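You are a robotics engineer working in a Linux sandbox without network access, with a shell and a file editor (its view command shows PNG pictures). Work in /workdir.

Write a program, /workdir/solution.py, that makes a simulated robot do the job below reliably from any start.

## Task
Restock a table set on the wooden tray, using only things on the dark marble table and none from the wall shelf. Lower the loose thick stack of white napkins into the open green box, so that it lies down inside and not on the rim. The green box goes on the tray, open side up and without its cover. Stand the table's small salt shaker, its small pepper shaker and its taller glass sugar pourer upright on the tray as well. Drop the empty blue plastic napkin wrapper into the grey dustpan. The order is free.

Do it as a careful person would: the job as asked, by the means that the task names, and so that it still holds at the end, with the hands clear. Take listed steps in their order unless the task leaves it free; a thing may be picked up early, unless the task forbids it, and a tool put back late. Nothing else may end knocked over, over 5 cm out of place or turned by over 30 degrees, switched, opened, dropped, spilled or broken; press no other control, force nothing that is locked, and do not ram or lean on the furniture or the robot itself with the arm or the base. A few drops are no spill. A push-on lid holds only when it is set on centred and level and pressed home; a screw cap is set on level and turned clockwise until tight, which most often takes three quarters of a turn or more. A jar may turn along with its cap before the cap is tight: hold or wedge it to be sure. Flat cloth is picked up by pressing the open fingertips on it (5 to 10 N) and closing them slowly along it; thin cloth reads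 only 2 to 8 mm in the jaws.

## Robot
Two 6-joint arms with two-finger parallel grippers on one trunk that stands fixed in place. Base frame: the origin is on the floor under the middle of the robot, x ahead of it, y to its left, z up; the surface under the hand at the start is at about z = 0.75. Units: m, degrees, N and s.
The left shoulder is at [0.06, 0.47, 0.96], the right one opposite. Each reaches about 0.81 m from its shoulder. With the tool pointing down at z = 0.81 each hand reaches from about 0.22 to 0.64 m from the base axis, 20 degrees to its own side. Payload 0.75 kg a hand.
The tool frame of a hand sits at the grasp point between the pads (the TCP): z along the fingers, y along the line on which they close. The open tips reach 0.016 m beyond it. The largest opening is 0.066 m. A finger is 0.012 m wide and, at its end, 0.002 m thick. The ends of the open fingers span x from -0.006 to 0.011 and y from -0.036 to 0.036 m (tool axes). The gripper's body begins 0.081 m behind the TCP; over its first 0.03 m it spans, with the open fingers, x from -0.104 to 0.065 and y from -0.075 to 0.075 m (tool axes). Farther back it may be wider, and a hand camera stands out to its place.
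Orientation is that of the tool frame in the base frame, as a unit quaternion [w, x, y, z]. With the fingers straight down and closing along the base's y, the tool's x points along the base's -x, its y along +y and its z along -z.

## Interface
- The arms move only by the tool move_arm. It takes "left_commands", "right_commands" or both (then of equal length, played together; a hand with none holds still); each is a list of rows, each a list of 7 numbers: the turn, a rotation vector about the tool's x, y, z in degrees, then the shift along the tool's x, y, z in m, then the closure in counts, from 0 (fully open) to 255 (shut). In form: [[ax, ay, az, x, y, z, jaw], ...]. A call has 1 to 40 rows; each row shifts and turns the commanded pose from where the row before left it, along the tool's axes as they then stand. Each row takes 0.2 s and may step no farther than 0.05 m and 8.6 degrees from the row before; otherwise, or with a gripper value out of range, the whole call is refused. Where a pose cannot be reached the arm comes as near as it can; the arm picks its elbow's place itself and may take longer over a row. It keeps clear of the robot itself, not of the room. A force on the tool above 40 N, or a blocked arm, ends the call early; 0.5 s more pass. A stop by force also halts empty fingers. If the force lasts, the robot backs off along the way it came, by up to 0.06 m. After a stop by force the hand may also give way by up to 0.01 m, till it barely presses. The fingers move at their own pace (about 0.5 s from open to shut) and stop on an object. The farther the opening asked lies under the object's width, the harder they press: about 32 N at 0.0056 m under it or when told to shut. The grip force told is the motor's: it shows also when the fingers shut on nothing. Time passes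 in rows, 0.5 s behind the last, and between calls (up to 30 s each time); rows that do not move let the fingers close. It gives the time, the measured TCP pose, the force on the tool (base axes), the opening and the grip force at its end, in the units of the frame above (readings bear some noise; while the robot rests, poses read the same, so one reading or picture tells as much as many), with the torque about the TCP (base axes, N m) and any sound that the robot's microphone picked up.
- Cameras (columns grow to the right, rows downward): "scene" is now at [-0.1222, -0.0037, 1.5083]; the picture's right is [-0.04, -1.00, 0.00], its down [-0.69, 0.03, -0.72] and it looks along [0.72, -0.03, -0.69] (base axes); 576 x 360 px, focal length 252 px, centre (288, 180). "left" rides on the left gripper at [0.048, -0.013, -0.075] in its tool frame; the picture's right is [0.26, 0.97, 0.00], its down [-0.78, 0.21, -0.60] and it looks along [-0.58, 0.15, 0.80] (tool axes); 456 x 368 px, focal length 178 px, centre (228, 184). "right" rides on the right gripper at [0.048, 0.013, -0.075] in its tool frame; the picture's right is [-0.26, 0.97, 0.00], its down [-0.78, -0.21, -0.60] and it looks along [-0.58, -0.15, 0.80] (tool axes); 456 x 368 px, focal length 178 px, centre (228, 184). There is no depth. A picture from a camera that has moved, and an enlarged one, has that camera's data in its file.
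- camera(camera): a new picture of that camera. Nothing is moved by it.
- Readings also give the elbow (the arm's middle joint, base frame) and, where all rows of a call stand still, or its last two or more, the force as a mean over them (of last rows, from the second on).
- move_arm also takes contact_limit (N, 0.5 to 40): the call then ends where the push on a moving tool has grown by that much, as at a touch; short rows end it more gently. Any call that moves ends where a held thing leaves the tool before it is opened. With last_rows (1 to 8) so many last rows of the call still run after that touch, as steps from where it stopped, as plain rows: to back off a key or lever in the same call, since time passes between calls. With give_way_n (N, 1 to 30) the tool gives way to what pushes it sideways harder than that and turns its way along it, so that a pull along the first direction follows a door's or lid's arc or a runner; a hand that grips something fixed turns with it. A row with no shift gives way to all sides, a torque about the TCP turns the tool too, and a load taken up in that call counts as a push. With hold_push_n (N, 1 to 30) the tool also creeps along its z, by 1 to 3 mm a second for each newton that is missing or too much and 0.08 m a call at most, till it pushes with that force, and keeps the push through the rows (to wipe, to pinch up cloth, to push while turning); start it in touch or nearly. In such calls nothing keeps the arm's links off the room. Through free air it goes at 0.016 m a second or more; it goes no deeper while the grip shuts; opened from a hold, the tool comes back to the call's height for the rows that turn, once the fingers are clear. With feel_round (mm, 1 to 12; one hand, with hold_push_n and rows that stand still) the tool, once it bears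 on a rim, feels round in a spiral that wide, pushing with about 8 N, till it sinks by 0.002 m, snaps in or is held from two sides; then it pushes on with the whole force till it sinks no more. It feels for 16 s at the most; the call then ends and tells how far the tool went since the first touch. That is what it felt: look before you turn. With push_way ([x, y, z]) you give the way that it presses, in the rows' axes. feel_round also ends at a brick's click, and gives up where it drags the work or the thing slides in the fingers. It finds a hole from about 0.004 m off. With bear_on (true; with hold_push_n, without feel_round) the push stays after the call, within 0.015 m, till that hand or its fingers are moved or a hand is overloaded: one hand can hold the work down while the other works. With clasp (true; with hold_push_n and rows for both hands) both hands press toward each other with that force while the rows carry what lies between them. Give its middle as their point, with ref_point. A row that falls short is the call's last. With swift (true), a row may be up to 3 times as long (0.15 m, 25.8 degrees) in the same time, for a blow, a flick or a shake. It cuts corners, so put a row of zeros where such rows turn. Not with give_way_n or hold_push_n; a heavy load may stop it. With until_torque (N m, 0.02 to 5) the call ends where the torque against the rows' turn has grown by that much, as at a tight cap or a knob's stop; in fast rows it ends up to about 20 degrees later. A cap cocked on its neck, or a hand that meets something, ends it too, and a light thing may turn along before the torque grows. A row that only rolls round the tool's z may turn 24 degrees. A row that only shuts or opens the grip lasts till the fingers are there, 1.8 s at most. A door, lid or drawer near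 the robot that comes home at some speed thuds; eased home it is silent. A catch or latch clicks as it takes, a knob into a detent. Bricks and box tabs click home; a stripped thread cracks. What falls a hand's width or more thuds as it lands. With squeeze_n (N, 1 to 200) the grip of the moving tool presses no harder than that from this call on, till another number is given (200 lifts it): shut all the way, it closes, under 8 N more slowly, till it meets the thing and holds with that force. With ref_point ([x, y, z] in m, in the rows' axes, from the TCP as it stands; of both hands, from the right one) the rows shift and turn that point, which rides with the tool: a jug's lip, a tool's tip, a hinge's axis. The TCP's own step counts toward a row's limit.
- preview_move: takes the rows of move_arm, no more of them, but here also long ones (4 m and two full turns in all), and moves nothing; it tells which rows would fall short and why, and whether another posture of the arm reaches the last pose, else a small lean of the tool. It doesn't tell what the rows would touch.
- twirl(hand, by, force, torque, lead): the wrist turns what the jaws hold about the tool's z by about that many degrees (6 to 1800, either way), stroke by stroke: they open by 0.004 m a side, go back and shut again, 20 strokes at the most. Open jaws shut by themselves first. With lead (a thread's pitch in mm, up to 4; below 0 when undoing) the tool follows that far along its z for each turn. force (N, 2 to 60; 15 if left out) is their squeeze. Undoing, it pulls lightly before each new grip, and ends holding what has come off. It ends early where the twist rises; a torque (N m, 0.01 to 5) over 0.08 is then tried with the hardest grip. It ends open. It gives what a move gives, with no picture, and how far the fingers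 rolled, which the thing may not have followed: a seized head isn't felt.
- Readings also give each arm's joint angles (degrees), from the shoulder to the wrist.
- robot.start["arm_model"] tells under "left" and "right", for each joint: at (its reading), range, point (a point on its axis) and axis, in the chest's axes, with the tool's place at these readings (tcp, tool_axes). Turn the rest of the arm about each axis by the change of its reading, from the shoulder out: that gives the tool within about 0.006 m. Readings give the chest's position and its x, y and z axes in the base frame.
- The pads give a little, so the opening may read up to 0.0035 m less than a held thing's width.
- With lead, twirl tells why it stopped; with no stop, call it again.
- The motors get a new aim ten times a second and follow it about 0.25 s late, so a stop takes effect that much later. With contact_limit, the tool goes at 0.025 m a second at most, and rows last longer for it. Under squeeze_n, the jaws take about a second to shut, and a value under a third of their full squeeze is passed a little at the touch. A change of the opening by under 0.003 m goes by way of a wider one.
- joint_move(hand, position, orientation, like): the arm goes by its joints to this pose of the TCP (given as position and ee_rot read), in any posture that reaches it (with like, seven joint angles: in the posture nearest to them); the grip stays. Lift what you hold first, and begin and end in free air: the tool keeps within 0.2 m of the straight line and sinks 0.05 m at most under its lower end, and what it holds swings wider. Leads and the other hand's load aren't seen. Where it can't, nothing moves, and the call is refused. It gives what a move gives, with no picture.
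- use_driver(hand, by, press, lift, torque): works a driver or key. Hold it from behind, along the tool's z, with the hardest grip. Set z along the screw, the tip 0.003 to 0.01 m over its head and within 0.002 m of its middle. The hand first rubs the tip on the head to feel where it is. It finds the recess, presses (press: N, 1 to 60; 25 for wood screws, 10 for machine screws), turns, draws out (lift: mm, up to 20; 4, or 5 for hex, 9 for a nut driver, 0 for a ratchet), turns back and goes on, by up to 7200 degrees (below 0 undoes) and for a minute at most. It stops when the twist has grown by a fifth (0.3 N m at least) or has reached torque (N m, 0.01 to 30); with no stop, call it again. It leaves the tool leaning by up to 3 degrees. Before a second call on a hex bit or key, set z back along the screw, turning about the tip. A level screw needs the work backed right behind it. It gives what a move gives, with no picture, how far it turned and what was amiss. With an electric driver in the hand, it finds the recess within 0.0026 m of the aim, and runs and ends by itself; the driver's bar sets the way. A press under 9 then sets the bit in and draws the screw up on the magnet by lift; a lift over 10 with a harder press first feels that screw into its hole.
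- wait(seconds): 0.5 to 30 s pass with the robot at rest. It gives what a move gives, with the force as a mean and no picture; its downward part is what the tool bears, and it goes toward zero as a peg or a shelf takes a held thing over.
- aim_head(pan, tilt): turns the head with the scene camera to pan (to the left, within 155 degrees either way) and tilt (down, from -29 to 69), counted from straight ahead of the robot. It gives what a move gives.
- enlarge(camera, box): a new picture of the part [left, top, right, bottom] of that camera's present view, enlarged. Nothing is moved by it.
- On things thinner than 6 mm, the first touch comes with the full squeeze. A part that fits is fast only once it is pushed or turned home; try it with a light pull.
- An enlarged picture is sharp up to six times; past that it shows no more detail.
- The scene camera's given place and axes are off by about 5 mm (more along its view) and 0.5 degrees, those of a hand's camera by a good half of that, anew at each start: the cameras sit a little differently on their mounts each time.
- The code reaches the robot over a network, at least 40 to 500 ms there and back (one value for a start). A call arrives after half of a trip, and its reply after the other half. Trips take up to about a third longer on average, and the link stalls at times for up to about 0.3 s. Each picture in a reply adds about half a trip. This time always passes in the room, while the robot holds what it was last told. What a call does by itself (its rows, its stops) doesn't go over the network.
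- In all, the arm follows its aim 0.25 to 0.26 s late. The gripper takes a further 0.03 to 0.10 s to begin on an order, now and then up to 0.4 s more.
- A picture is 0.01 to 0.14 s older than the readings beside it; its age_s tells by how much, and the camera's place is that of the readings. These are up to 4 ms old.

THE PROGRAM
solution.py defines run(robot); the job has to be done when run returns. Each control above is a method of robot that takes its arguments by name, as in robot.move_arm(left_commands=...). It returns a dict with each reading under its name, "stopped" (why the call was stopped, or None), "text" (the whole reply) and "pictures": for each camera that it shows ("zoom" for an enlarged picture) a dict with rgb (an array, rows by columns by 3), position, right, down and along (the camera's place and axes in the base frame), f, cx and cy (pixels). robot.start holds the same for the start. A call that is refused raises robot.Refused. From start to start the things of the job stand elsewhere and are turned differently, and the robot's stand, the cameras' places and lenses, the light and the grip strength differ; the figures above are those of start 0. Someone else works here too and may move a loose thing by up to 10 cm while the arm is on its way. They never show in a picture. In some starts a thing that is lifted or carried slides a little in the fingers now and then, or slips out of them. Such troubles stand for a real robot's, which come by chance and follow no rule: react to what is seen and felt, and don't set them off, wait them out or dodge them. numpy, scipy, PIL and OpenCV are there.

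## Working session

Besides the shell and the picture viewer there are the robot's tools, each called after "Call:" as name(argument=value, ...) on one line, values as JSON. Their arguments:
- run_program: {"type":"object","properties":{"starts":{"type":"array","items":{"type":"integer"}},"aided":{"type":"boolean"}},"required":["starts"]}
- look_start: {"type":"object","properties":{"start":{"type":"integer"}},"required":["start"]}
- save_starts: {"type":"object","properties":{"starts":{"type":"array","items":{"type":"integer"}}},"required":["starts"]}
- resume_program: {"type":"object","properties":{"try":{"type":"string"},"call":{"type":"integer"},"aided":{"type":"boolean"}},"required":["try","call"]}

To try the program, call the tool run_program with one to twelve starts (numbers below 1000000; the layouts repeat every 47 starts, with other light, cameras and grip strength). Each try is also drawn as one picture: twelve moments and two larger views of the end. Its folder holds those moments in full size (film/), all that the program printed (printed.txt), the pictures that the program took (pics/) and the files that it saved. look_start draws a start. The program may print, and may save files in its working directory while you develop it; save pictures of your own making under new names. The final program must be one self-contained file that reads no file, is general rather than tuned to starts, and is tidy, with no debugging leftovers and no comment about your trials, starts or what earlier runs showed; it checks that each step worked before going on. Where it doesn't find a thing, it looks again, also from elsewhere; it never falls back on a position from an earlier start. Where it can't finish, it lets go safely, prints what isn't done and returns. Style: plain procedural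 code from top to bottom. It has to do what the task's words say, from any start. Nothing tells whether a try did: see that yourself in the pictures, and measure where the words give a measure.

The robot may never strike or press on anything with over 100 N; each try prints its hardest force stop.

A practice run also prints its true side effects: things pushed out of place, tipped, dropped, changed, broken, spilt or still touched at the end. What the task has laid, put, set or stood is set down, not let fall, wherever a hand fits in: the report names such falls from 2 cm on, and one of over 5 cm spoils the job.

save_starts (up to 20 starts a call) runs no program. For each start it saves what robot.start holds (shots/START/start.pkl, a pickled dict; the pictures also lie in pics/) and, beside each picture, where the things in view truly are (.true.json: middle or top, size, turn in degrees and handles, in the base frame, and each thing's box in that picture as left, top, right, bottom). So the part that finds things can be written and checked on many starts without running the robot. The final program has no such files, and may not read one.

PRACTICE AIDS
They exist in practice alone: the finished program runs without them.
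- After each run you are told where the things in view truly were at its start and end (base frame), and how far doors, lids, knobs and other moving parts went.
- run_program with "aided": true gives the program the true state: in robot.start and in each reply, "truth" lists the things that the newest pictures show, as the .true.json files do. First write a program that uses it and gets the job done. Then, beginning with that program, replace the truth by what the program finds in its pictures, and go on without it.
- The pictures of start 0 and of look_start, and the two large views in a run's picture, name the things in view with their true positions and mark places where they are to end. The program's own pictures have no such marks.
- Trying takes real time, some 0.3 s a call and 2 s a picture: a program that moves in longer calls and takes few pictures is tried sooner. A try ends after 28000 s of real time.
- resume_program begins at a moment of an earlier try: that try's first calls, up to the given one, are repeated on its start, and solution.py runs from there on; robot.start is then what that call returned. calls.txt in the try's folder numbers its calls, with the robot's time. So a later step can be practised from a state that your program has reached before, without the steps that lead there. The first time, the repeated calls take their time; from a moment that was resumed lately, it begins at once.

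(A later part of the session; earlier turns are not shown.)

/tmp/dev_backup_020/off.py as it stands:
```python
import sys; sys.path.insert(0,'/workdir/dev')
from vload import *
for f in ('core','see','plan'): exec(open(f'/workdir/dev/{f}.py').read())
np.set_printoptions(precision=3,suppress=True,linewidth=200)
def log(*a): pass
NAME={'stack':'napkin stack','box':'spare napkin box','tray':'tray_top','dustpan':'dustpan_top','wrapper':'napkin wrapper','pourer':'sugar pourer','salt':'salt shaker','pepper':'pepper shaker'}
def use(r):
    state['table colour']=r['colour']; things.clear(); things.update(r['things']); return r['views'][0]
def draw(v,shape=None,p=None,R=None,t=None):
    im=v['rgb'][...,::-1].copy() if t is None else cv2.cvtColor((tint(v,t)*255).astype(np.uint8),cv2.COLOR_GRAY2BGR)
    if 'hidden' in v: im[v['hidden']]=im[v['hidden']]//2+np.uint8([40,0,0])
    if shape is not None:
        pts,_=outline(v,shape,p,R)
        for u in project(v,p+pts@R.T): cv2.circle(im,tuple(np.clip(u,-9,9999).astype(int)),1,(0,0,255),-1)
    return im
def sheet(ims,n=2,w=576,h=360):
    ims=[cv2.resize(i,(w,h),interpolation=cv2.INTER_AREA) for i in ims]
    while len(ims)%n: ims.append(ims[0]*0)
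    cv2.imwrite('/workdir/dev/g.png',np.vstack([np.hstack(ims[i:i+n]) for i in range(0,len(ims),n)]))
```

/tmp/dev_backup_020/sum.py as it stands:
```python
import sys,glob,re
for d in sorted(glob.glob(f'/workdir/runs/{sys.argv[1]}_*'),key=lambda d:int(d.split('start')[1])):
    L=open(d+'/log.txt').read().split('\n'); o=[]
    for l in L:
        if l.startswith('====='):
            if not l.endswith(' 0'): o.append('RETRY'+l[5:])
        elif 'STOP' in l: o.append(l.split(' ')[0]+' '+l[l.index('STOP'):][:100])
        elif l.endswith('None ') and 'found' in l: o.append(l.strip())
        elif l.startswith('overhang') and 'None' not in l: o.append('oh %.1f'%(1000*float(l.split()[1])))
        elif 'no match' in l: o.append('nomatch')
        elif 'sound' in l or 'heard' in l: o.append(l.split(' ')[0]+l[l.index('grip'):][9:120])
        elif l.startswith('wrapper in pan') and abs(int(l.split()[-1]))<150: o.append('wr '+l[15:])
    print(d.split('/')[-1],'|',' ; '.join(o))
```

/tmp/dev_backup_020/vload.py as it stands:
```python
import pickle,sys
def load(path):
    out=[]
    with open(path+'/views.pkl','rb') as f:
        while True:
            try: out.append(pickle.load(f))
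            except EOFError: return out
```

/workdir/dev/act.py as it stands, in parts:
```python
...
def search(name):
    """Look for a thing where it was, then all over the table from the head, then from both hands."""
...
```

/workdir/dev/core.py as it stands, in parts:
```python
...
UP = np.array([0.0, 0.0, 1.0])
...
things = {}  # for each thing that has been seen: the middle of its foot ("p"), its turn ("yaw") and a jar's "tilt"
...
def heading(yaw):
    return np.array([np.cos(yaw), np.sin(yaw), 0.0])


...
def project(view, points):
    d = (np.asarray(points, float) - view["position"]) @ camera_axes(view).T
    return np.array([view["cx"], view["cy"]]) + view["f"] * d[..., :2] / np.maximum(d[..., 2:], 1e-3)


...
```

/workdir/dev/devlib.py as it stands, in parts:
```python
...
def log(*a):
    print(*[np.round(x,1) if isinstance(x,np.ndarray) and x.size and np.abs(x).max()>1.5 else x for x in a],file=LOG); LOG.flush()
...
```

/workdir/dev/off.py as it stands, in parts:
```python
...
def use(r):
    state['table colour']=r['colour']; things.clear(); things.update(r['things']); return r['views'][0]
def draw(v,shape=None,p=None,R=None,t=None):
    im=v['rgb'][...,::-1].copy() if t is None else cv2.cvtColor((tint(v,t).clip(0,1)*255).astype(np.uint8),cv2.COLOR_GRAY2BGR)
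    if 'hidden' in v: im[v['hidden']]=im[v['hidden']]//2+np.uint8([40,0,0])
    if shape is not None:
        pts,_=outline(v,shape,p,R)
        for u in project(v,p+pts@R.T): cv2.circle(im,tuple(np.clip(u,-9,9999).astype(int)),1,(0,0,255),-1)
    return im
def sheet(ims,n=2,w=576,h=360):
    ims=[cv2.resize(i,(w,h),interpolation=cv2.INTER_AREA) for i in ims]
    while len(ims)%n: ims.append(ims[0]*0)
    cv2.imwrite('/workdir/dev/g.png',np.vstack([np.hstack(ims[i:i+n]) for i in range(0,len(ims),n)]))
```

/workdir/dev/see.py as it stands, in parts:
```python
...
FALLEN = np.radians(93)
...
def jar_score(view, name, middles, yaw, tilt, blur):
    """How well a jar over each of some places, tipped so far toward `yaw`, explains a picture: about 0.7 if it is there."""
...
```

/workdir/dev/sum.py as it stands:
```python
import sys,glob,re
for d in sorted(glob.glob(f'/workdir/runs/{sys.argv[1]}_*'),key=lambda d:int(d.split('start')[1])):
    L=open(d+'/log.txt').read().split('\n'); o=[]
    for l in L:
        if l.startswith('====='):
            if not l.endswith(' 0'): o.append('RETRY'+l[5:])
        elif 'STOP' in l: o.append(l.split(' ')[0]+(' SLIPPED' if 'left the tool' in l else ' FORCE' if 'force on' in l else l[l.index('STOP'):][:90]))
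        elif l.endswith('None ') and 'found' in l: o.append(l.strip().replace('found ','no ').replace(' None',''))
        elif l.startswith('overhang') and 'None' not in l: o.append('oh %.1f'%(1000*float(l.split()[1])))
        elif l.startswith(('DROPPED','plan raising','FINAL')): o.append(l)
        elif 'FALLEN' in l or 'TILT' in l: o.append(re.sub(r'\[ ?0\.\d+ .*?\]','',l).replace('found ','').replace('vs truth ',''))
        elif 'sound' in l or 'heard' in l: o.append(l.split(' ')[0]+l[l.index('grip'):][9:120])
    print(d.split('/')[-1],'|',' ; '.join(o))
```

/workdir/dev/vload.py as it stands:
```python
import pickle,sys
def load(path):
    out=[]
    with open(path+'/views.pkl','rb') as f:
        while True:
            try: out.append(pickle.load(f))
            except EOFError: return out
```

Call:
run_program(starts=[470,471,472,474,475,477,479,480,481,482,484,485], aided=true)

```text
start 470: the program ran to its end; ended at 374 s after 201 calls; force stops 0; side effects: none; picture: runs/034_start470/film.png
truly, at the start (base frame, m): napkin stack middle [0.42, 0.23, 0.767]; spare napkin box top [0.347, -0.019, 0.753], turned -45.0 degrees; spare napkin box middle [0.347, -0.019, 0.78], turned -45.0 degrees; tray top [0.618, -0.134, 0.759], turned 90.0 degrees; salt shaker middle [0.397, -0.159, 0.794], turned -65.0 degrees; pepper shaker middle [0.29, -0.282, 0.794], turned 42.0 degrees; sugar pourer middle [0.457, -0.476, 0.817], turned 107.0 degrees; napkin wrapper middle [0.583, 0.471, 0.763]; dustpan top [0.65, 0.24, 0.755], turned 0.0 degrees
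truly, at the end (base frame, m): napkin stack middle [0.605, -0.069, 0.778]; spare napkin box top [0.606, -0.071, 0.762], turned -150.0 degrees; spare napkin box middle [0.606, -0.071, 0.789], turned -150.0 degrees; tray top [0.618, -0.134, 0.759], turned 90.0 degrees; salt shaker middle [0.599, -0.249, 0.803], turned -129.0 degrees; pepper shaker middle [0.558, -0.192, 0.803], turned -104.0 degrees; sugar pourer middle [0.683, -0.248, 0.826], turned 53.0 degrees; napkin wrapper middle [0.654, 0.231, 0.77]; dustpan top [0.65, 0.24, 0.755], turned 0.0 degrees
All done.

start 471: the program ran to its end; ended at 269 s after 195 calls; force stops 0; side effects: none; picture: runs/034_start471/film.png
truly, at the start (base frame, m): napkin stack middle [0.42, 0.23, 0.767]; spare napkin box top [0.305, 0.08, 0.753], turned 111.0 degrees; spare napkin box middle [0.305, 0.08, 0.78], turned 111.0 degrees; tray top [0.628, -0.083, 0.759], turned -99.0 degrees; salt shaker middle [0.327, -0.101, 0.794], turned -36.0 degrees; pepper shaker middle [0.387, -0.238, 0.794], turned -163.0 degrees; sugar pourer middle [0.466, -0.389, 0.817], turned -18.0 degrees; napkin wrapper middle [0.583, 0.471, 0.763]; dustpan top [0.68, 0.265, 0.755], turned 0.0 degrees; wooden tray middle [0.628, -0.083, 0.781], turned -99.0 degrees; dustpan middle [0.642, 0.265, 0.782], turned 0.0 degrees
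truly, at the end (base frame, m): napkin stack middle [0.624, -0.019, 0.778]; spare napkin box top [0.623, -0.018, 0.762], turned 68.0 degrees; spare napkin box middle [0.623, -0.018, 0.789], turned 68.0 degrees; tray top [0.628, -0.083, 0.759], turned -99.0 degrees; salt shaker middle [0.636, -0.198, 0.803], turned 25.0 degrees; pepper shaker middle [0.551, -0.186, 0.803], turned -154.0 degrees; sugar pourer middle [0.683, -0.149, 0.826], turned -47.0 degrees; napkin wrapper middle [0.697, 0.258, 0.768]; dustpan top [0.68, 0.265, 0.755], turned 0.0 degrees
All done.

start 472: the program ran to its end; ended at 290 s after 188 calls; force stops 0; side effects: none; picture: runs/034_start472/film.png
truly, at the start (base frame, m): napkin stack middle [0.37, 0.23, 0.767]; spare napkin box top [0.328, -0.005, 0.753], turned 75.0 degrees; spare napkin box middle [0.328, -0.005, 0.78], turned 75.0 degrees; tray top [0.567, -0.103, 0.759], turned 93.0 degrees; salt shaker middle [0.36, -0.243, 0.794], turned 46.0 degrees; pepper shaker middle [0.281, -0.133, 0.794], turned -23.0 degrees; sugar pourer middle [0.32, -0.332, 0.817], turned 99.0 degrees; napkin wrapper middle [0.533, 0.471, 0.763]; dustpan top [0.6, 0.24, 0.755], turned 0.0 degrees; wooden tray middle [0.567, -0.103, 0.781], turned 93.0 degrees; dustpan middle [0.562, 0.24, 0.782], turned 0.0 degrees
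truly, at the end (base frame, m): napkin stack middle [0.54, -0.031, 0.778]; spare napkin box top [0.537, -0.027, 0.762], turned 4.0 degrees; spare napkin box middle [0.537, -0.027, 0.789], turned 4.0 degrees; tray top [0.567, -0.103, 0.759], turned 93.0 degrees; salt shaker middle [0.595, -0.143, 0.803], turned -76.0 degrees; pepper shaker middle [0.51, -0.218, 0.803], turned 9.0 degrees; sugar pourer middle [0.639, -0.215, 0.826], turned 20.0 degrees; napkin wrapper middle [0.602, 0.237, 0.767]; dustpan top [0.6, 0.24, 0.755], turned 0.0 degrees; standing paper napkin middle [0.599, -0.44, 0.84], its own corners [[0.598, -0.408, 0.79], [0.603, -0.472, 0.79], [0.605, -0.482, 0.888], [0.592, -0.398, 0.888]], 8% lying open
All done.

start 474: the program ran to its end; ended at 318 s after 203 calls; force stops 0; side effects: none; picture: runs/034_start474/film.png
truly, at the start (base frame, m): napkin stack middle [0.42, 0.23, 0.767]; spare napkin box top [0.319, 0.069, 0.753], turned 117.0 degrees; spare napkin box middle [0.319, 0.069, 0.78], turned 117.0 degrees; tray top [0.612, -0.156, 0.759], turned 94.0 degrees; salt shaker middle [0.273, -0.155, 0.794], turned 58.0 degrees; pepper shaker middle [0.331, -0.26, 0.794], turned 9.0 degrees; sugar pourer middle [0.369, -0.347, 0.817], turned -110.0 degrees; napkin wrapper middle [0.583, 0.471, 0.763]; dustpan top [0.65, 0.24, 0.755], turned 0.0 degrees; wooden tray middle [0.612, -0.156, 0.781], turned 94.0 degrees
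truly, at the end (base frame, m): napkin stack middle [0.578, -0.078, 0.778]; spare napkin box top [0.579, -0.078, 0.762], turned 94.0 degrees; spare napkin box middle [0.579, -0.078, 0.789], turned 94.0 degrees; tray top [0.612, -0.156, 0.759], turned 94.0 degrees; salt shaker middle [0.618, -0.197, 0.803], turned 44.0 degrees; pepper shaker middle [0.557, -0.274, 0.803], turned -52.0 degrees; sugar pourer middle [0.661, -0.265, 0.826], turned 159.0 degrees; napkin wrapper middle [0.662, 0.236, 0.769]; dustpan top [0.65, 0.24, 0.755], turned 0.0 degrees
All done.

start 475: the program ran to its end; ended at 306 s after 198 calls; force stops 0; side effects: none; picture: runs/034_start475/film.png
truly, at the start (base frame, m): napkin stack middle [0.37, 0.28, 0.767]; spare napkin box top [0.344, 0.045, 0.753], turned 104.0 degrees; spare napkin box middle [0.344, 0.045, 0.78], turned 104.0 degrees; tray top [0.56, -0.091, 0.759], turned 89.0 degrees; salt shaker middle [0.346, -0.127, 0.794], turned -37.0 degrees; pepper shaker middle [0.237, -0.11, 0.794], turned 165.0 degrees; sugar pourer middle [0.317, -0.329, 0.817], turned 70.0 degrees; napkin wrapper middle [0.533, 0.521, 0.763]; dustpan top [0.639, 0.307, 0.755], turned -1.0 degrees; wooden tray middle [0.56, -0.091, 0.781], turned 89.0 degrees; dustpan middle [0.601, 0.308, 0.782], turned -1.0 degrees; standing paper napkin middle [0.599, -0.39, 0.84], its own corners [[0.598, -0.358, 0.79], [0.603, -0.422, 0.79], [0.605, -0.432, 0.888], [0.592, -0.348, 0.888]], 8% lying open; full napkin box middle [0.6, -0.39, 0.785], turned -82.0 degrees
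truly, at the end (base frame, m): napkin stack middle [0.559, -0.029, 0.778]; spare napkin box top [0.561, -0.032, 0.762], turned 75.0 degrees; spare napkin box middle [0.561, -0.032, 0.789], turned 75.0 degrees; tray top [0.56, -0.091, 0.759], turned 89.0 degrees; salt shaker middle [0.565, -0.204, 0.803], turned -30.0 degrees; pepper shaker middle [0.498, -0.167, 0.803], turned 166.0 degrees; sugar pourer middle [0.625, -0.169, 0.826], turned -20.0 degrees; napkin wrapper middle [0.654, 0.307, 0.769]; dustpan top [0.639, 0.307, 0.755], turned -1.0 degrees; standing paper napkin middle [0.599, -0.39, 0.84], its own corners [[0.598, -0.358, 0.79], [0.603, -0.422, 0.79], [0.605, -0.432, 0.888], [0.592, -0.348, 0.888]], 8% lying open
All done.

start 477: the program ran to its end; ended at 291 s after 188 calls; force stops 0; side effects: none; picture: runs/034_start477/film.png
truly, at the start (base frame, m): napkin stack middle [0.37, 0.23, 0.767]; spare napkin box top [0.296, 0.044, 0.753], turned 87.0 degrees; spare napkin box middle [0.296, 0.044, 0.78], turned 87.0 degrees; tray top [0.56, -0.09, 0.759], turned -90.0 degrees; salt shaker middle [0.306, -0.11, 0.794], turned -172.0 degrees; pepper shaker middle [0.311, -0.193, 0.794], turned 173.0 degrees; sugar pourer middle [0.444, -0.406, 0.817], turned -16.0 degrees; napkin wrapper middle [0.533, 0.471, 0.763]; dustpan top [0.6, 0.24, 0.755], turned 0.0 degrees; wooden tray middle [0.56, -0.09, 0.781], turned -90.0 degrees; dustpan middle [0.562, 0.24, 0.782], turned 0.0 degrees; standing paper napkin middle [0.599, -0.44, 0.84], its own corners [[0.598, -0.408, 0.79], [0.603, -0.472, 0.79], [0.605, -0.482, 0.888], [0.592, -0.398, 0.888]], 8% lying open
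truly, at the end (base frame, m): napkin stack middle [0.538, -0.017, 0.778]; spare napkin box top [0.536, -0.014, 0.762], turned 0.0 degrees; spare napkin box middle [0.536, -0.014, 0.789], turned 0.0 degrees; tray top [0.56, -0.09, 0.759], turned -90.0 degrees; salt shaker middle [0.565, -0.206, 0.803], turned 129.0 degrees; pepper shaker middle [0.499, -0.167, 0.803], turned 155.0 degrees; sugar pourer middle [0.627, -0.168, 0.826], turned 63.0 degrees; napkin wrapper middle [0.605, 0.231, 0.77]; dustpan top [0.6, 0.24, 0.755], turned 0.0 degrees; standing paper napkin middle [0.599, -0.44, 0.84], its own corners [[0.598, -0.408, 0.79], [0.603, -0.472, 0.79], [0.605, -0.482, 0.888], [0.592, -0.398, 0.888]], 8% lying open
All done.

start 479: the program ran to its end; ended at 274 s after 197 calls; force stops 0; side effects: none; picture: runs/034_start479/film.png
truly, at the start (base frame, m): napkin stack middle [0.42, 0.23, 0.767]; spare napkin box top [0.328, 0.048, 0.753], turned 122.0 degrees; spare napkin box middle [0.328, 0.048, 0.78], turned 122.0 degrees; tray top [0.61, -0.09, 0.759], turned -90.0 degrees; salt shaker middle [0.361, -0.134, 0.794], turned -19.0 degrees; pepper shaker middle [0.31, -0.214, 0.794], turned 40.0 degrees; sugar pourer middle [0.397, -0.409, 0.817], turned 13.0 degrees; napkin wrapper middle [0.583, 0.471, 0.763]; dustpan top [0.65, 0.24, 0.755], turned 0.0 degrees; wooden tray middle [0.61, -0.09, 0.781], turned -90.0 degrees; dustpan middle [0.612, 0.24, 0.782], turned 0.0 degrees
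truly, at the end (base frame, m): napkin stack middle [0.608, -0.047, 0.778]; spare napkin box top [0.605, -0.048, 0.762], turned 61.0 degrees; spare napkin box middle [0.605, -0.048, 0.789], turned 61.0 degrees; tray top [0.61, -0.09, 0.759], turned -90.0 degrees; salt shaker middle [0.612, -0.166, 0.803], turned 7.0 degrees; pepper shaker middle [0.55, -0.203, 0.803], turned -22.0 degrees; sugar pourer middle [0.671, -0.206, 0.826], turned -34.0 degrees; napkin wrapper middle [0.676, 0.231, 0.767]; dustpan top [0.65, 0.24, 0.755], turned 0.0 degrees
All done.

start 480: the program ran to its end; ended at 276 s after 197 calls; force stops 0; side effects: none; picture: runs/034_start480/film.png
truly, at the start (base frame, m): napkin stack middle [0.42, 0.23, 0.767]; spare napkin box top [0.341, 0.089, 0.753], turned 61.0 degrees; spare napkin box middle [0.341, 0.089, 0.78], turned 61.0 degrees; tray top [0.617, -0.141, 0.759], turned 84.0 degrees; salt shaker middle [0.331, -0.039, 0.794], turned 72.0 degrees; pepper shaker middle [0.285, -0.291, 0.794], turned -109.0 degrees; sugar pourer middle [0.373, -0.299, 0.817], turned 180.0 degrees; napkin wrapper middle [0.583, 0.471, 0.763]; dustpan top [0.65, 0.24, 0.755], turned 0.0 degrees; wooden tray middle [0.617, -0.141, 0.781], turned 84.0 degrees
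truly, at the end (base frame, m): napkin stack middle [0.595, -0.081, 0.778]; spare napkin box top [0.593, -0.077, 0.762], turned -6.0 degrees; spare napkin box middle [0.593, -0.077, 0.789], turned -6.0 degrees; tray top [0.617, -0.141, 0.759], turned 84.0 degrees; salt shaker middle [0.607, -0.254, 0.803], turned 51.0 degrees; pepper shaker middle [0.548, -0.229, 0.803], turned -91.0 degrees; sugar pourer middle [0.676, -0.224, 0.826], turned -124.0 degrees; napkin wrapper middle [0.671, 0.231, 0.768]; dustpan top [0.65, 0.24, 0.755], turned 0.0 degrees
All done.

start 481: the program ran to its end; ended at 274 s after 193 calls; force stops 0; side effects: none; picture: runs/034_start481/film.png
truly, at the start (base frame, m): napkin stack middle [0.42, 0.23, 0.767]; spare napkin box top [0.352, 0.018, 0.753], turned 54.0 degrees; spare napkin box middle [0.352, 0.018, 0.78], turned 54.0 degrees; tray top [0.632, -0.106, 0.759], turned 100.0 degrees; salt shaker middle [0.28, -0.117, 0.794], turned 180.0 degrees; pepper shaker middle [0.367, -0.169, 0.794], turned -127.0 degrees; sugar pourer middle [0.326, -0.279, 0.817], turned 125.0 degrees; napkin wrapper middle [0.583, 0.471, 0.763]; dustpan top [0.65, 0.24, 0.755], turned 0.0 degrees; dustpan middle [0.612, 0.24, 0.782], turned 0.0 degrees; wooden tray middle [0.632, -0.106, 0.781], turned 100.0 degrees
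truly, at the end (base frame, m): napkin stack middle [0.611, -0.062, 0.778]; spare napkin box top [0.613, -0.064, 0.762], turned -50.0 degrees; spare napkin box middle [0.613, -0.064, 0.789], turned -50.0 degrees; tray top [0.632, -0.106, 0.759], turned 100.0 degrees; salt shaker middle [0.645, -0.166, 0.803], turned 179.0 degrees; pepper shaker middle [0.592, -0.229, 0.803], turned -146.0 degrees; sugar pourer middle [0.691, -0.214, 0.826], turned 27.0 degrees; napkin wrapper middle [0.664, 0.229, 0.767]; dustpan top [0.65, 0.24, 0.755], turned 0.0 degrees
All done.

start 482: the program ran to its end; ended at 281 s after 192 calls; force stops 0; side effects: none; picture: runs/034_start482/film.png
truly, at the start (base frame, m): napkin stack middle [0.32, 0.23, 0.767]; spare napkin box top [0.255, 0.103, 0.753], turned 176.0 degrees; spare napkin box middle [0.255, 0.103, 0.78], turned 176.0 degrees; tray top [0.51, -0.09, 0.759], turned -90.0 degrees; salt shaker middle [0.3, -0.094, 0.794], turned 90.0 degrees; pepper shaker middle [0.364, -0.346, 0.794], turned -1.0 degrees; sugar pourer middle [0.263, -0.399, 0.817], turned -157.0 degrees; napkin wrapper middle [0.483, 0.471, 0.763]; dustpan top [0.55, 0.24, 0.755], turned 0.0 degrees; wooden tray middle [0.51, -0.09, 0.781], turned -90.0 degrees; dustpan middle [0.512, 0.24, 0.782], turned 0.0 degrees
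truly, at the end (base frame, m): napkin stack middle [0.486, -0.01, 0.778]; spare napkin box top [0.485, -0.008, 0.762], turned 88.0 degrees; spare napkin box middle [0.485, -0.008, 0.789], turned 88.0 degrees; tray top [0.51, -0.09, 0.759], turned -90.0 degrees; salt shaker middle [0.513, -0.202, 0.803], turned 121.0 degrees; pepper shaker middle [0.446, -0.147, 0.803], turned 51.0 degrees; sugar pourer middle [0.579, -0.146, 0.826], turned -69.0 degrees; napkin wrapper middle [0.567, 0.238, 0.768]; dustpan top [0.55, 0.24, 0.755], turned 0.0 degrees; standing paper napkin middle [0.549, -0.44, 0.84], its own corners [[0.548, -0.408, 0.79], [0.553, -0.472, 0.79], [0.555, -0.482, 0.888], [0.542, -0.398, 0.888]], 8% lying open; full napkin box middle [0.55, -0.44, 0.785], turned -82.0 degrees; full napkin box base middle [0.55, -0.44, 0.757], turned -82.0 degrees
All done.

start 484: the program ran to its end; ended at 506 s after 370 calls; force stops 0; side effects: pepper tipped; pepper was dropped, not set down; picture: runs/034_start484/film.png
truly, at the start (base frame, m): napkin stack middle [0.37, 0.23, 0.767]; spare napkin box top [0.275, -0.006, 0.753], turned -72.0 degrees; spare napkin box middle [0.275, -0.006, 0.78], turned -72.0 degrees; tray top [0.6, -0.163, 0.759], turned -91.0 degrees; salt shaker middle [0.377, -0.143, 0.794], turned 141.0 degrees; pepper shaker middle [0.243, -0.297, 0.794], turned 13.0 degrees; sugar pourer middle [0.326, -0.387, 0.817], turned 88.0 degrees; napkin wrapper middle [0.533, 0.471, 0.763]; dustpan top [0.6, 0.24, 0.755], turned 0.0 degrees; dustpan middle [0.562, 0.24, 0.782], turned 0.0 degrees
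truly, at the end (base frame, m): napkin stack middle [0.574, -0.09, 0.778]; spare napkin box top [0.572, -0.086, 0.762], turned 178.0 degrees; spare napkin box middle [0.572, -0.086, 0.789], turned 178.0 degrees; tray top [0.6, -0.163, 0.759], turned -91.0 degrees; salt shaker middle [0.601, -0.22, 0.803], turned 29.0 degrees; pepper shaker middle [0.269, -0.354, 0.769], turned 25.0 degrees; sugar pourer middle [0.66, -0.277, 0.826], turned -18.0 degrees; napkin wrapper middle [0.607, 0.232, 0.769]; dustpan top [0.6, 0.24, 0.755], turned 0.0 degrees; standing paper napkin middle [0.599, -0.44, 0.84], its own corners [[0.598, -0.408, 0.79], [0.603, -0.472, 0.79], [0.605, -0.482, 0.888], [0.592, -0.398, 0.888]], 8% lying open
Not done: stand the pepper shaker on the tray

start 485: the program ran to its end; ended at 332 s after 220 calls; force stops 0; side effects: none; picture: runs/034_start485/film.png
truly, at the start (base frame, m): napkin stack middle [0.42, 0.23, 0.767]; spare napkin box top [0.311, 0.001, 0.753], turned 83.0 degrees; spare napkin box middle [0.311, 0.001, 0.78], turned 83.0 degrees; tray top [0.61, -0.09, 0.759], turned -90.0 degrees; salt shaker middle [0.363, -0.133, 0.794], turned 110.0 degrees; pepper shaker middle [0.379, -0.323, 0.794], turned 98.0 degrees; sugar pourer middle [0.46, -0.43, 0.817], turned -32.0 degrees; napkin wrapper middle [0.583, 0.471, 0.763]; dustpan top [0.609, 0.244, 0.755], turned -174.0 degrees; wooden tray middle [0.61, -0.09, 0.781], turned -90.0 degrees; dustpan middle [0.647, 0.248, 0.782], turned -174.0 degrees
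truly, at the end (base frame, m): napkin stack middle [0.581, -0.031, 0.778]; spare napkin box top [0.579, -0.027, 0.762], turned -1.0 degrees; spare napkin box middle [0.579, -0.027, 0.789], turned -1.0 degrees; tray top [0.61, -0.09, 0.759], turned -90.0 degrees; salt shaker middle [0.605, -0.162, 0.803], turned -10.0 degrees; pepper shaker middle [0.548, -0.199, 0.803], turned 128.0 degrees; sugar pourer middle [0.671, -0.202, 0.826], turned -75.0 degrees; napkin wrapper middle [0.611, 0.238, 0.767]; dustpan top [0.609, 0.244, 0.755], turned -174.0 degrees
All done.
```

```bash
cd /workdir; python3 dev/sum.py 034 | cut -c1-260; sed -n '/===== pepper 0/,/===== stack/p' runs/034_start484/log.txt | grep -v '^locate' | cut -c1-170 | head -70; grep -c 'found pepper' runs/034_start484/log.txt
```

```text
034_start470 | oh -7.5 ; FINAL ; oh -8.7
034_start471 | oh -6.1 ; FINAL ; oh -7.6
034_start472 | oh -7.1 ; FINAL ; oh -5.6
034_start474 | oh -6.4 ; FINAL ; oh -5.1
034_start475 | oh -6.2 ; FINAL ; oh -6.1
034_start477 | oh -5.8 ; FINAL ; oh -4.6
034_start479 | oh -7.3 ; FINAL ; oh -6.3
034_start480 | oh -7.2 ; FINAL ; oh -3.4
034_start481 | STOPSTOP fell short ; oh -7.2 ; FINAL ; oh -7.7
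034_start482 | oh -6.7 ; FINAL ; oh -6.0
034_start484 | [99] SLIPPED ; [103] no pepper hand ; [104] no pepper head ; [106] no pepper head ; [113] pepper head  292 s=0.42 [5. 5.] TILT 93 z 0.769 FALLEN ; [120] pepper head  294 s=0.42 [5. 4.] TILT 93 z 0.769 FALLEN ; RETRY pepper 1 ; plan raising peppe
034_start485 | [102] SLIPPED ; [106] no pepper hand ; RETRY pepper 1 ; oh -6.1 ; FINAL ; oh -3.9
===== pepper 0
plan pepper 3.6 [ 0.  13.  82.3]
[92] t=156.5 r p=[ 0.2513 -0.2928  0.924 ] err=[1.  1.7 4. ] rot=1.7 F=[10.  7. -1.] open=0.0658 grip=0.0 
   jar score pepper 0 0.72
[93] found pepper hand [ 0.247 -0.295  0.75 ] 0 s=0.72 vs truth [4. 2.]
[94] t=159.3 r p=[ 0.2491 -0.2942  0.8647] err=[-0.4 -0.2 -0.3] rot=0.3 F=[1. 3. 7.] open=0.0658 grip=0.0 
   jar score pepper 0 0.76
[95] found pepper hand [ 0.248 -0.294  0.75 ] 0 s=0.76 vs truth [5. 3.]
[96] t=161.4 r p=[ 0.2512 -0.2939  0.8573] err=[ 0.1 -0.6 -0.7] rot=0.2 F=[ 3. -0.  6.] open=0.0658 grip=0.1 
[97] t=163.0 r p=[ 0.2505 -0.293   0.8201] err=[-0.6  0.3  0.1] rot=0.2 F=[3. 2. 7.] open=0.0658 grip=0.1 
[98] t=165.2 r p=[ 0.2502 -0.2927  0.8192] jaws F=[3. 1. 7.] open=0.0353 grip=32.6 
[99] t=167.7 r p=[ 0.3166 -0.2885  0.8665] err=[-224.1  -17.3  -23.7] rot=56.2 F=[12.  8. -2.] open=0.0 grip=23.9 STOP stopped in row 9 (right hand): the held thing left 
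[100] t=169.9 r p=[ 0.3158 -0.288   0.8658] jaws F=[12.  7. -2.] open=0.0531 grip=0.0 
[101] t=171.9 r p=[ 0.3151 -0.2889  0.9584] err=[-1.4 -1.4  2.6] rot=0.5 F=[-2.  0. -9.] open=0.0531 grip=0.0 
[102] found tray head [ 0.606 -0.16   0.75 ] -1 s=0.94 vs truth [6. 3.] 0.4
   jar score pepper 0 0.42
[103] found pepper hand None 
   jar score pepper 0 0.23
[104] found pepper head None 
[105] t=176.5 r p=[ 0.2174 -0.4908  1.0593] err=[-2.6 -0.8 -0.7] rot=0.9 F=[ 1.  1. -9.] open=0.0661 grip=0.0 
   jar score pepper 0 0.21
[106] found pepper head None 
[113] found tray head [ 0.606 -0.16   0.75 ] -1 s=0.93 vs truth [6. 3.] 0.4
[113] found dustpan head [0.604 0.246 0.75 ] 1 s=0.76 vs truth [4. 6.] 0.6
[113] found stack head [0.373 0.231 0.75 ] 7 s=0.97 vs truth [3. 1.]
[113] found box head [ 0.28  -0.004  0.75 ] 19 s=0.94 vs truth [5. 2.] 0.5
[113] found cream box head [ 0.608 -0.438  0.75 ] 8 s=0.74 
[113] found wrapper head [0.623 0.235 0.75 ] 95 s=1.00 vs truth [16.  3.]
   jar score pourer 0 0.52
[113] found pourer head [ 0.665 -0.274  0.759] 0 s=0.52 vs truth [5. 3.]
   jar score salt 0 0.6
[113] found salt head [ 0.607 -0.217  0.759] 0 s=0.60 vs truth [6. 3.]
   jar score pepper 0 0.26
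   jar score pepper 2 0.42
[113] found pepper head [ 0.274 -0.349  0.75 ] 292 s=0.42 vs truth [5. 5.] TILT 93 z 0.769 FALLEN
[120] found tray head [ 0.606 -0.16   0.75 ] -1 s=0.94 vs truth [6. 3.] 0.4
[120] found dustpan head [0.604 0.246 0.75 ] 1 s=0.79 vs truth [4. 6.] 0.6
[120] found stack head [0.373 0.231 0.75 ] 7 s=0.97 vs truth [3. 1.]
[120] found box head [ 0.28  -0.004  0.75 ] 19 s=0.99 vs truth [5. 2.] 0.6
[120] found cream box head [ 0.608 -0.438  0.75 ] 8 s=0.73 
[120] found wrapper head [0.623 0.235 0.75 ] 95 s=1.00 vs truth [16.  3.]
   jar score pourer 0 0.52
[120] found pourer head [ 0.665 -0.274  0.759] 0 s=0.52 vs truth [5. 3.]
   jar score salt 0 0.61
[120] found salt head [ 0.607 -0.217  0.759] 0 s=0.61 vs truth [6. 3.]
   jar score pepper 0 0.26
   jar score pepper 2 0.42
[120] found pepper head [ 0.274 -0.35   0.75 ] 294 s=0.42 vs truth [5. 4.] TILT 93 z 0.769 FALLEN
===== pepper 1
plan raising pepper 3.0 right 294.00000000000006 [-0.1053  0.2364 -0.9659] [0.9135 0.4067 0.    ]
[122] t=205.3 r p=[ 0.2985 -0.4022  0.8497] err=[0.8 0.7 0.6] rot=0.3 F=[12. -0. -4.] open=0.055 grip=0.1 
   jar score pepper 2 0.35
[123] found pepper hand [ 0.259 -0.325  0.75 ] 296 s=0.35 vs truth [-10.  29.] TILT 93 z 0.769 FALLEN
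[124] found tray head [ 0.606 -0.16   0.75 ] -1 s=0.94 vs truth [6. 3.] 0.4
   jar score pepper 2 0.39
[125] found pepper hand [ 0.263 -0.323  0.75 ] 294 s=0.39 vs truth [-6. 31.] TILT 93 z 0.769 FALLEN
[127] t=214.3 r p=[ 0.2194 -0.4905  1.0609] err=[-0.6 -0.5  0.9] rot=0.1 F=[ 1.  2. -9.] open=0.0663 grip=0.2 
[134] found tray head [ 0.606 -0.16   0.75 ] -1 s=0.94 vs truth [6. 3.] 0.4
[134] found dustpan head [0.604 0.246 0.75 ] 1 s=0.79 vs truth [4. 6.] 0.5
[134] found stack head [0.373 0.231 0.75 ] 7 s=0.97 vs truth [3. 1.]
[134] found box head [ 0.28  -0.004  0.75 ] 19 s=0.96 vs truth [5. 2.] 0.5
[134] found cream box head [ 0.608 -0.438  0.75 ] 8 s=0.73 
[134] found wrapper head [0.623 0.235 0.75 ] 95 s=1.00 vs truth [16.  3.]
   jar score pourer 0 0.52
[134] found pourer head [ 0.665 -0.274  0.759] 0 s=0.52 vs truth [5. 3.]
   jar score salt 0 0.6
[134] found salt head [ 0.607 -0.217  0.759] 0 s=0.60 vs truth [6. 3.]
   jar score pepper 0 0.26
   jar score pepper 2 0.42
[134] found pepper head [ 0.274 -0.35   0.75 ] 294 s=0.42 vs truth [5. 4.] TILT 93 z 0.769 FALLEN
52
```

View /workdir/runs/034_start484/film.png

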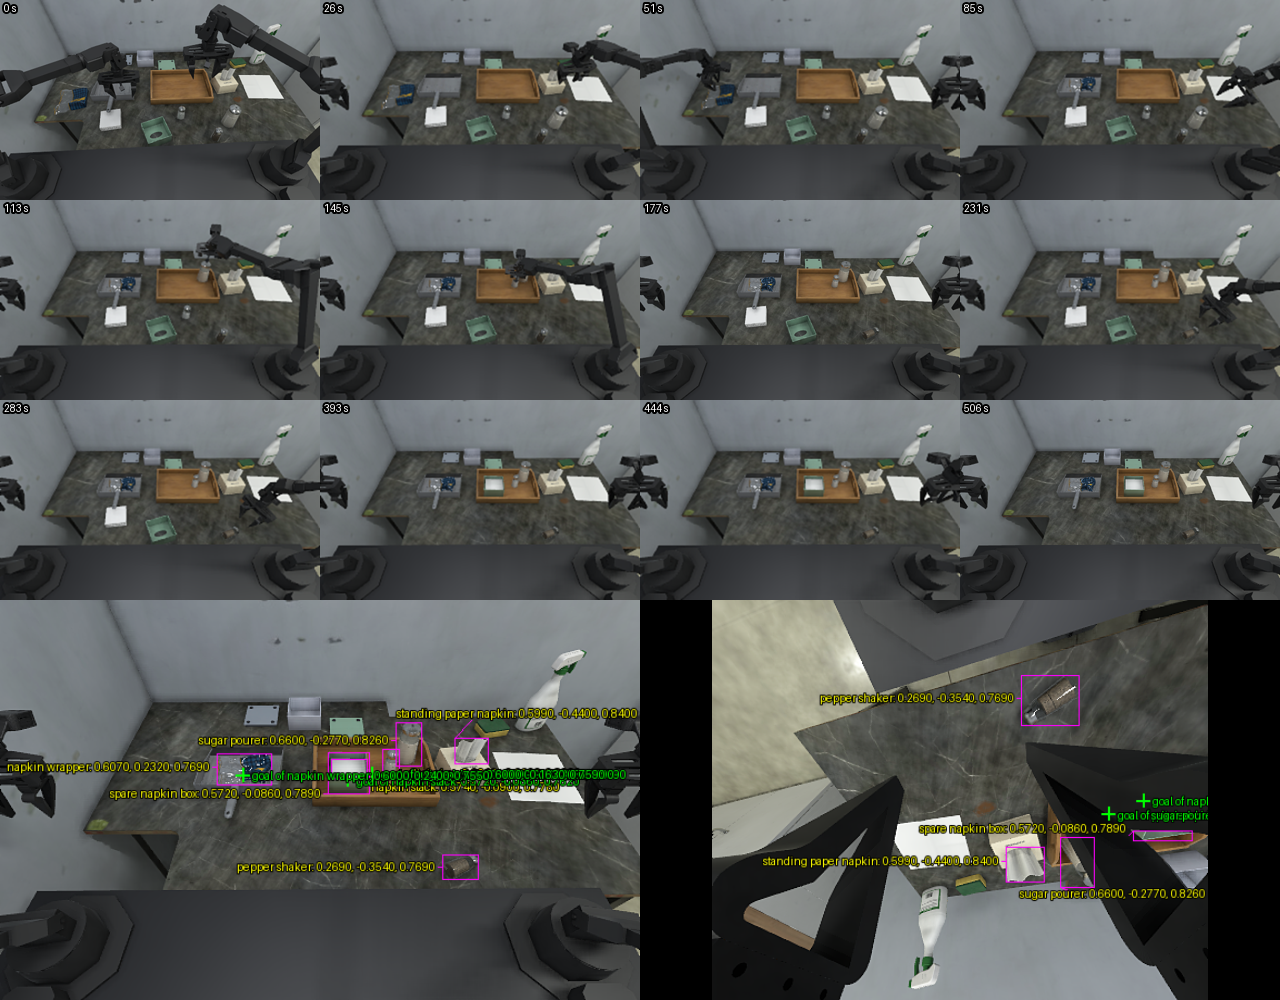

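```bash
cd /workdir; cat dev/t_ly.py | head -40; cat > /tmp/v.py <<'E'
exec(open('/workdir/dev/off.py').read())
R=[r for r in load('runs/034_start484') if r['tag']=='spot pepper' and r['n'] in(123,125)]
ims=[]
for r in R[:1]:
    v=use(r); im=draw(v); j=things['pepper']; print(j)
    for p,c in ((np.array([.274,-.35,.75]),(0,255,0)),(np.array([.259,-.325,.75]),(0,0,255))):
        for z,rad in ((-.043,.021),(.043,.016)):
            u=project(v,p+heading(np.radians(294))*z+UP*rad); cv2.circle(im,tuple(u.astype(int)),2,c,-1)
    ims.append(im); ims.append(v['rgb'][...,::-1])
sheet(ims,2,684,552)
E
python3 /tmp/v.py
```

```text
exec(open('/workdir/dev/off.py').read())
import time
from multiprocessing import Pool
S=pickle.load(open('/tmp/lyset.pkl','rb'))
if len(sys.argv)>1: exec(open(sys.argv[1]).read())
seen=set(); idx=[]
for i,s in enumerate(S):
    key=(s['name'],tuple(s['c'].round(2)),s['kind'],s['view']['rgb'].shape,round(s['view']['f']/200))
    if key in seen or s['tag'] in('dropped','end') or i in (1,53,54,55,58) or s['kind']=='hand': continue
    seen.add(key); idx.append(i)
def one(i):
    s=S[i]; v=dict(s['view']); state['table colour']=s['colour']; state['first view']=dict(s['first']); name=s['name']; foot=s['c']*[1,1,0]
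    things.clear(); things.update(s['things']); things.pop(name,None)
    for k in JARS:
        if k in things and things[k].get('tilt') and k!=name: things.pop(k)
    out=[]
    def log_(*a): out.append(a[-1])
    globals()['log']=log_
    t0=time.time(); f=find_jar(v,name,FALLEN); t1=time.time()-t0
    ok=f is not None and np.linalg.norm((f['p']-foot)[:2])<.025
    # best false: block the true place
    things['pepper' if name!='pepper' else 'salt']=dict(p=floor_under(foot),yaw=0); keep=dict(SOLIDS)
    for k in('pepper','salt'): SOLIDS[k]=[(0,0,0,0,.06 if name=='pourer' else .04,.1)]
    g=find_jar(v,name,FALLEN); SOLIDS.update(keep)
    return f"{i} {name} {s['kind']} {'OK ' if ok else 'BAD'} {f and ((f['p']-foot)[:2]*1000).round()} yaw {f and round(np.degrees(f['yaw']))} (t {s['t']['yaw']}) scores {out} false at {g and g['p'][:2].round(2)} {t1:.0f}s"
with Pool(2) as P:
    for l in P.imap(one,idx): print(l)
{'p': array([ 0.274, -0.35 ,  0.75 ]), 'yaw': np.float64(5.131268000863329), 'tilt': np.float64(1.6231562043547265), 'score': np.float64(0.42025572027011826)}
```

View /workdir/dev/g.png

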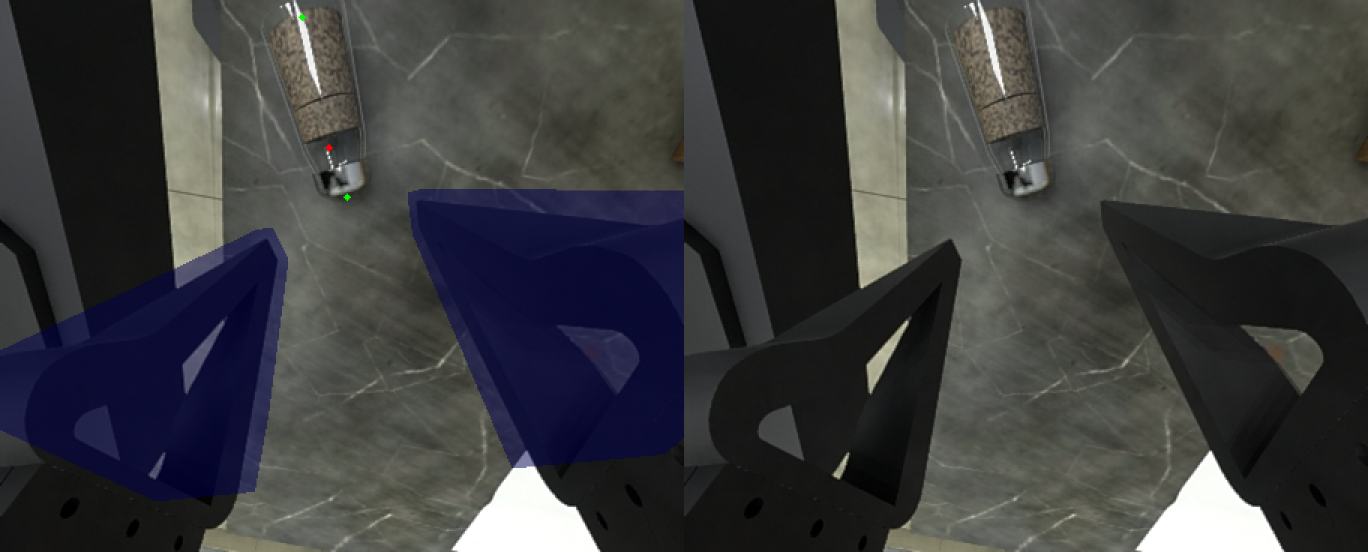

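```bash
cd /workdir; cat > /tmp/v.py <<'E'
import glob,re,numpy as np
for d in sorted(glob.glob('runs/03[0-4]_*')):
    try: L=open(d+'/log.txt').read().split('\n')
    except: continue
    off=None; out=[]
    for i,l in enumerate(L):
        m=re.search(r'found (\w+) (head|hand) .* (\d+|-\d+) s=([\d.]+) vs truth \[(.*?)\]',l)
        if m and m[1]=='box' and off is None: off=np.array(m[5].split(),float)
        if m and 'FALLEN' in l:
            e=np.array(m[5].split(),float)-off; y=np.radians(float(m[3]))
            s=f"{m[1][:3]} {m[2]} {m[4]} ({e@[np.cos(y),np.sin(y)]:.0f},{e@[-np.sin(y),np.cos(y)]:.0f})"
            if s not in out: out.append(s)
    if out: print(d[5:],' | '.join(out[:9]))
E
python3 /tmp/v.py
```

```text
033_start16 pep head 0.28 (-191,-122) | pep head 0.31 (-97,172) | pep head 0.33 (-97,171) | sal head 0.57 (-2,-3) | sal head 0.62 (-3,0) | sal hand 0.48 (-2,-2) | sal head 0.60 (-1,-1) | sal hand 0.44 (-1,-1) | sal head 0.58 (-1,-2)
033_start17 sal head 0.48 (-0,-3) | sal hand 0.55 (1,-1) | sal head 0.48 (-0,-4) | sal hand 0.53 (-2,-0) | sal head 0.43 (-2,1) | sal hand 0.57 (-2,-1) | sal head 0.45 (-2,-1) | sal head 0.44 (-2,-1) | sal hand 0.53 (-1,-1)
033_start18 pou head 0.42 (-1,1) | pou hand 0.60 (0,-1) | sal head 0.37 (-0,1) | sal hand 0.59 (0,0) | sal head 0.54 (-0,-2) | sal hand 0.56 (0,-1) | sal head 0.49 (-1,-1) | sal hand 0.57 (-1,-1) | sal head 0.55 (-1,-0)
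033_start20 pep head 0.52 (0,0) | pep head 0.51 (0,0) | pep hand 0.54 (-1,-1) | pep head 0.53 (-1,-0) | pep hand 0.52 (-2,-0) | pep head 0.52 (-1,-0) | pep hand 0.54 (1,-1)
033_start9 sal head 0.54 (-1,-1) | sal hand 0.43 (-2,0) | sal head 0.55 (-1,2) | sal hand 0.43 (-2,1) | sal head 0.54 (-1,0) | sal hand 0.44 (-2,0)
034_start484 pep head 0.42 (-3,1) | pep head 0.42 (-2,1) | pep hand 0.35 (-31,-2) | pep hand 0.39 (-31,2) | pep hand 0.34 (-31,-2) | pep hand 0.38 (-31,1) | pep hand 0.32 (-31,2) | pep hand 0.38 (-31,2) | pep hand 0.40 (-31,-2)
```

```bash
cd /workdir; cat > /tmp/v.py <<'E'
exec(open('/workdir/dev/off.py').read())
R=[r for r in load('runs/034_start484') if r['tag']=='spot pepper' and 'table' in r['views'][0] and r['n']>110]
for r in R[:3]:
    v=use(r); j=things['pepper']; y=np.radians(294); p=np.array([.273,-.351,.75])
    print(r['n'],[f"{max(jar_score(v,'pepper',p+heading(y)*s+np.outer(np.arange(-4,5)*.001,heading(y+np.pi/2)),y+t,FALLEN,1).max() for t in np.radians([-4,-2,0,2,4])):.2f}" for s in np.arange(-.036,.013,.003)])
E
python3 /tmp/v.py; grep -n 'found pepper head .*FALLEN' runs/033_start16/log.txt | head -4 | cut -c1-160; grep -n 'DROPPED\|=====' runs/033_start16/log.txt
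```

```text
123 ['0.15', '0.22', '0.39', '0.15', '0.11', '0.13', '0.20', '0.22', '0.19', '0.01', '0.02', '0.16', '0.25', '0.27', '0.18', '0.21', '0.21']
125 ['0.15', '0.22', '0.37', '0.16', '0.10', '0.12', '0.21', '0.21', '0.24', '0.02', '0.02', '0.18', '0.26', '0.29', '0.21', '0.18', '0.19']
137 ['0.14', '0.22', '0.39', '0.14', '0.10', '0.16', '0.21', '0.25', '0.17', '0.03', '0.05', '0.19', '0.28', '0.30', '0.19', '0.20', '0.20']
142:[99] found pepper head [ 0.445 -0.305  0.75 ] 138 s=0.28 vs truth [224. -37.] FALLEN
155:[106] found pepper head [ 0.445 -0.305  0.75 ] 138 s=0.28 vs truth [224. -37.] FALLEN
191:[132] found pepper head [ 0.443 -0.308  0.75 ] 136 s=0.31 vs truth [ -50. -191.] FALLEN
208:[142] found pepper head [ 0.444 -0.307  0.75 ] 136 s=0.33 vs truth [ -49. -190.] FALLEN
34:===== pourer 0
51:DROPPED pourer 0.44
70:===== pourer 1
102:===== salt 0
118:DROPPED salt 0.58
156:===== salt 1
192:===== pepper 0
222:===== pepper 1
239:DROPPED pepper 0.34
261:===== pepper 2
299:===== salt 0
332:===== salt 1
365:===== salt 2
394:===== salt 0
```

```bash
cd /workdir; grep -n 'jar score pepper\|found pepper\|plan.*pepper\|DROPPED' runs/033_start16/log.txt | cut -c1-120 | head -32; cat > /tmp/v.py <<'E'
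exec(open('/workdir/dev/off.py').read())
R=load('runs/033_start16')
print([(r['tag'],r['n']) for r in R if r['tag'] in('dropped','survey','raised')])
ims=[]
for r in [r for r in R if r['tag'] in('dropped','survey')][:3]:
    v=use(r); ims.append(draw(v))
sheet(ims,3,520,300)
E
python3 /tmp/v.py; ls runs/033_start16/pics | sed -n '1,400p' | grep -n '^\(09[0-9]\|10[0-6]\)' | tr '\n' ' '
```

```text
14:   jar score pepper 0 0.57
15:[10] found pepper head [ 0.222 -0.267  0.75 ] 0 s=0.57 vs truth [1. 1.]
51:DROPPED pourer 0.44
68:   jar score pepper 0 0.58
69:[50] found pepper head [ 0.223 -0.267  0.75 ] 0 s=0.58 vs truth [2. 1.]
118:DROPPED salt 0.58
140:   jar score pepper 0 0.36
141:   jar score pepper 2 0.28
142:[99] found pepper head [ 0.445 -0.305  0.75 ] 138 s=0.28 vs truth [224. -37.] FALLEN
153:   jar score pepper 0 0.35
154:   jar score pepper 2 0.28
155:[106] found pepper head [ 0.445 -0.305  0.75 ] 138 s=0.28 vs truth [224. -37.] FALLEN
188:   jar score pepper 2 0.06
189:[131] found pepper hand None 
190:   jar score pepper 2 0.31
191:[132] found pepper head [ 0.443 -0.308  0.75 ] 136 s=0.31 vs truth [ -50. -191.] FALLEN
193:plan raising pepper 1.5 right 136.0 [ 0.  0. -1.] [-0.6947 -0.7193  0.    ]
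196:   jar score pepper 2 0.21
197:[135] found pepper hand None 
198:   jar score pepper 2 0.16
199:[136] found pepper head None 
202:   jar score pepper 2 0.22
203:[138] found pepper hand None 
204:   jar score pepper 2 0.14
205:[139] found pepper head None 
207:   jar score pepper 2 0.33
208:[142] found pepper head [ 0.444 -0.307  0.75 ] 136 s=0.33 vs truth [ -49. -190.] FALLEN
220:   jar score pepper 0 0.6
221:[149] found pepper head [ 0.493 -0.117  0.759] 0 s=0.60 vs truth [0. 0.]
223:plan pepper 2.7 [20.  39.2 39. ]
226:   jar score pepper 0 0.66
227:[151] found pepper hand [ 0.494 -0.116  0.759] 0 s=0.66 vs truth [1. 1.]
[('survey', 10), ('dropped', 38), ('dropped', 85), ('dropped', 161), ('raised', 213), ('raised', 238), ('raised', 261)]
79:090_zoom.json 80:090_zoom.png 81:093_right.json 82:093_right.png 83:095_right.json 84:095_right.png 85:104_zoom.json 86:104_zoom.png 
```

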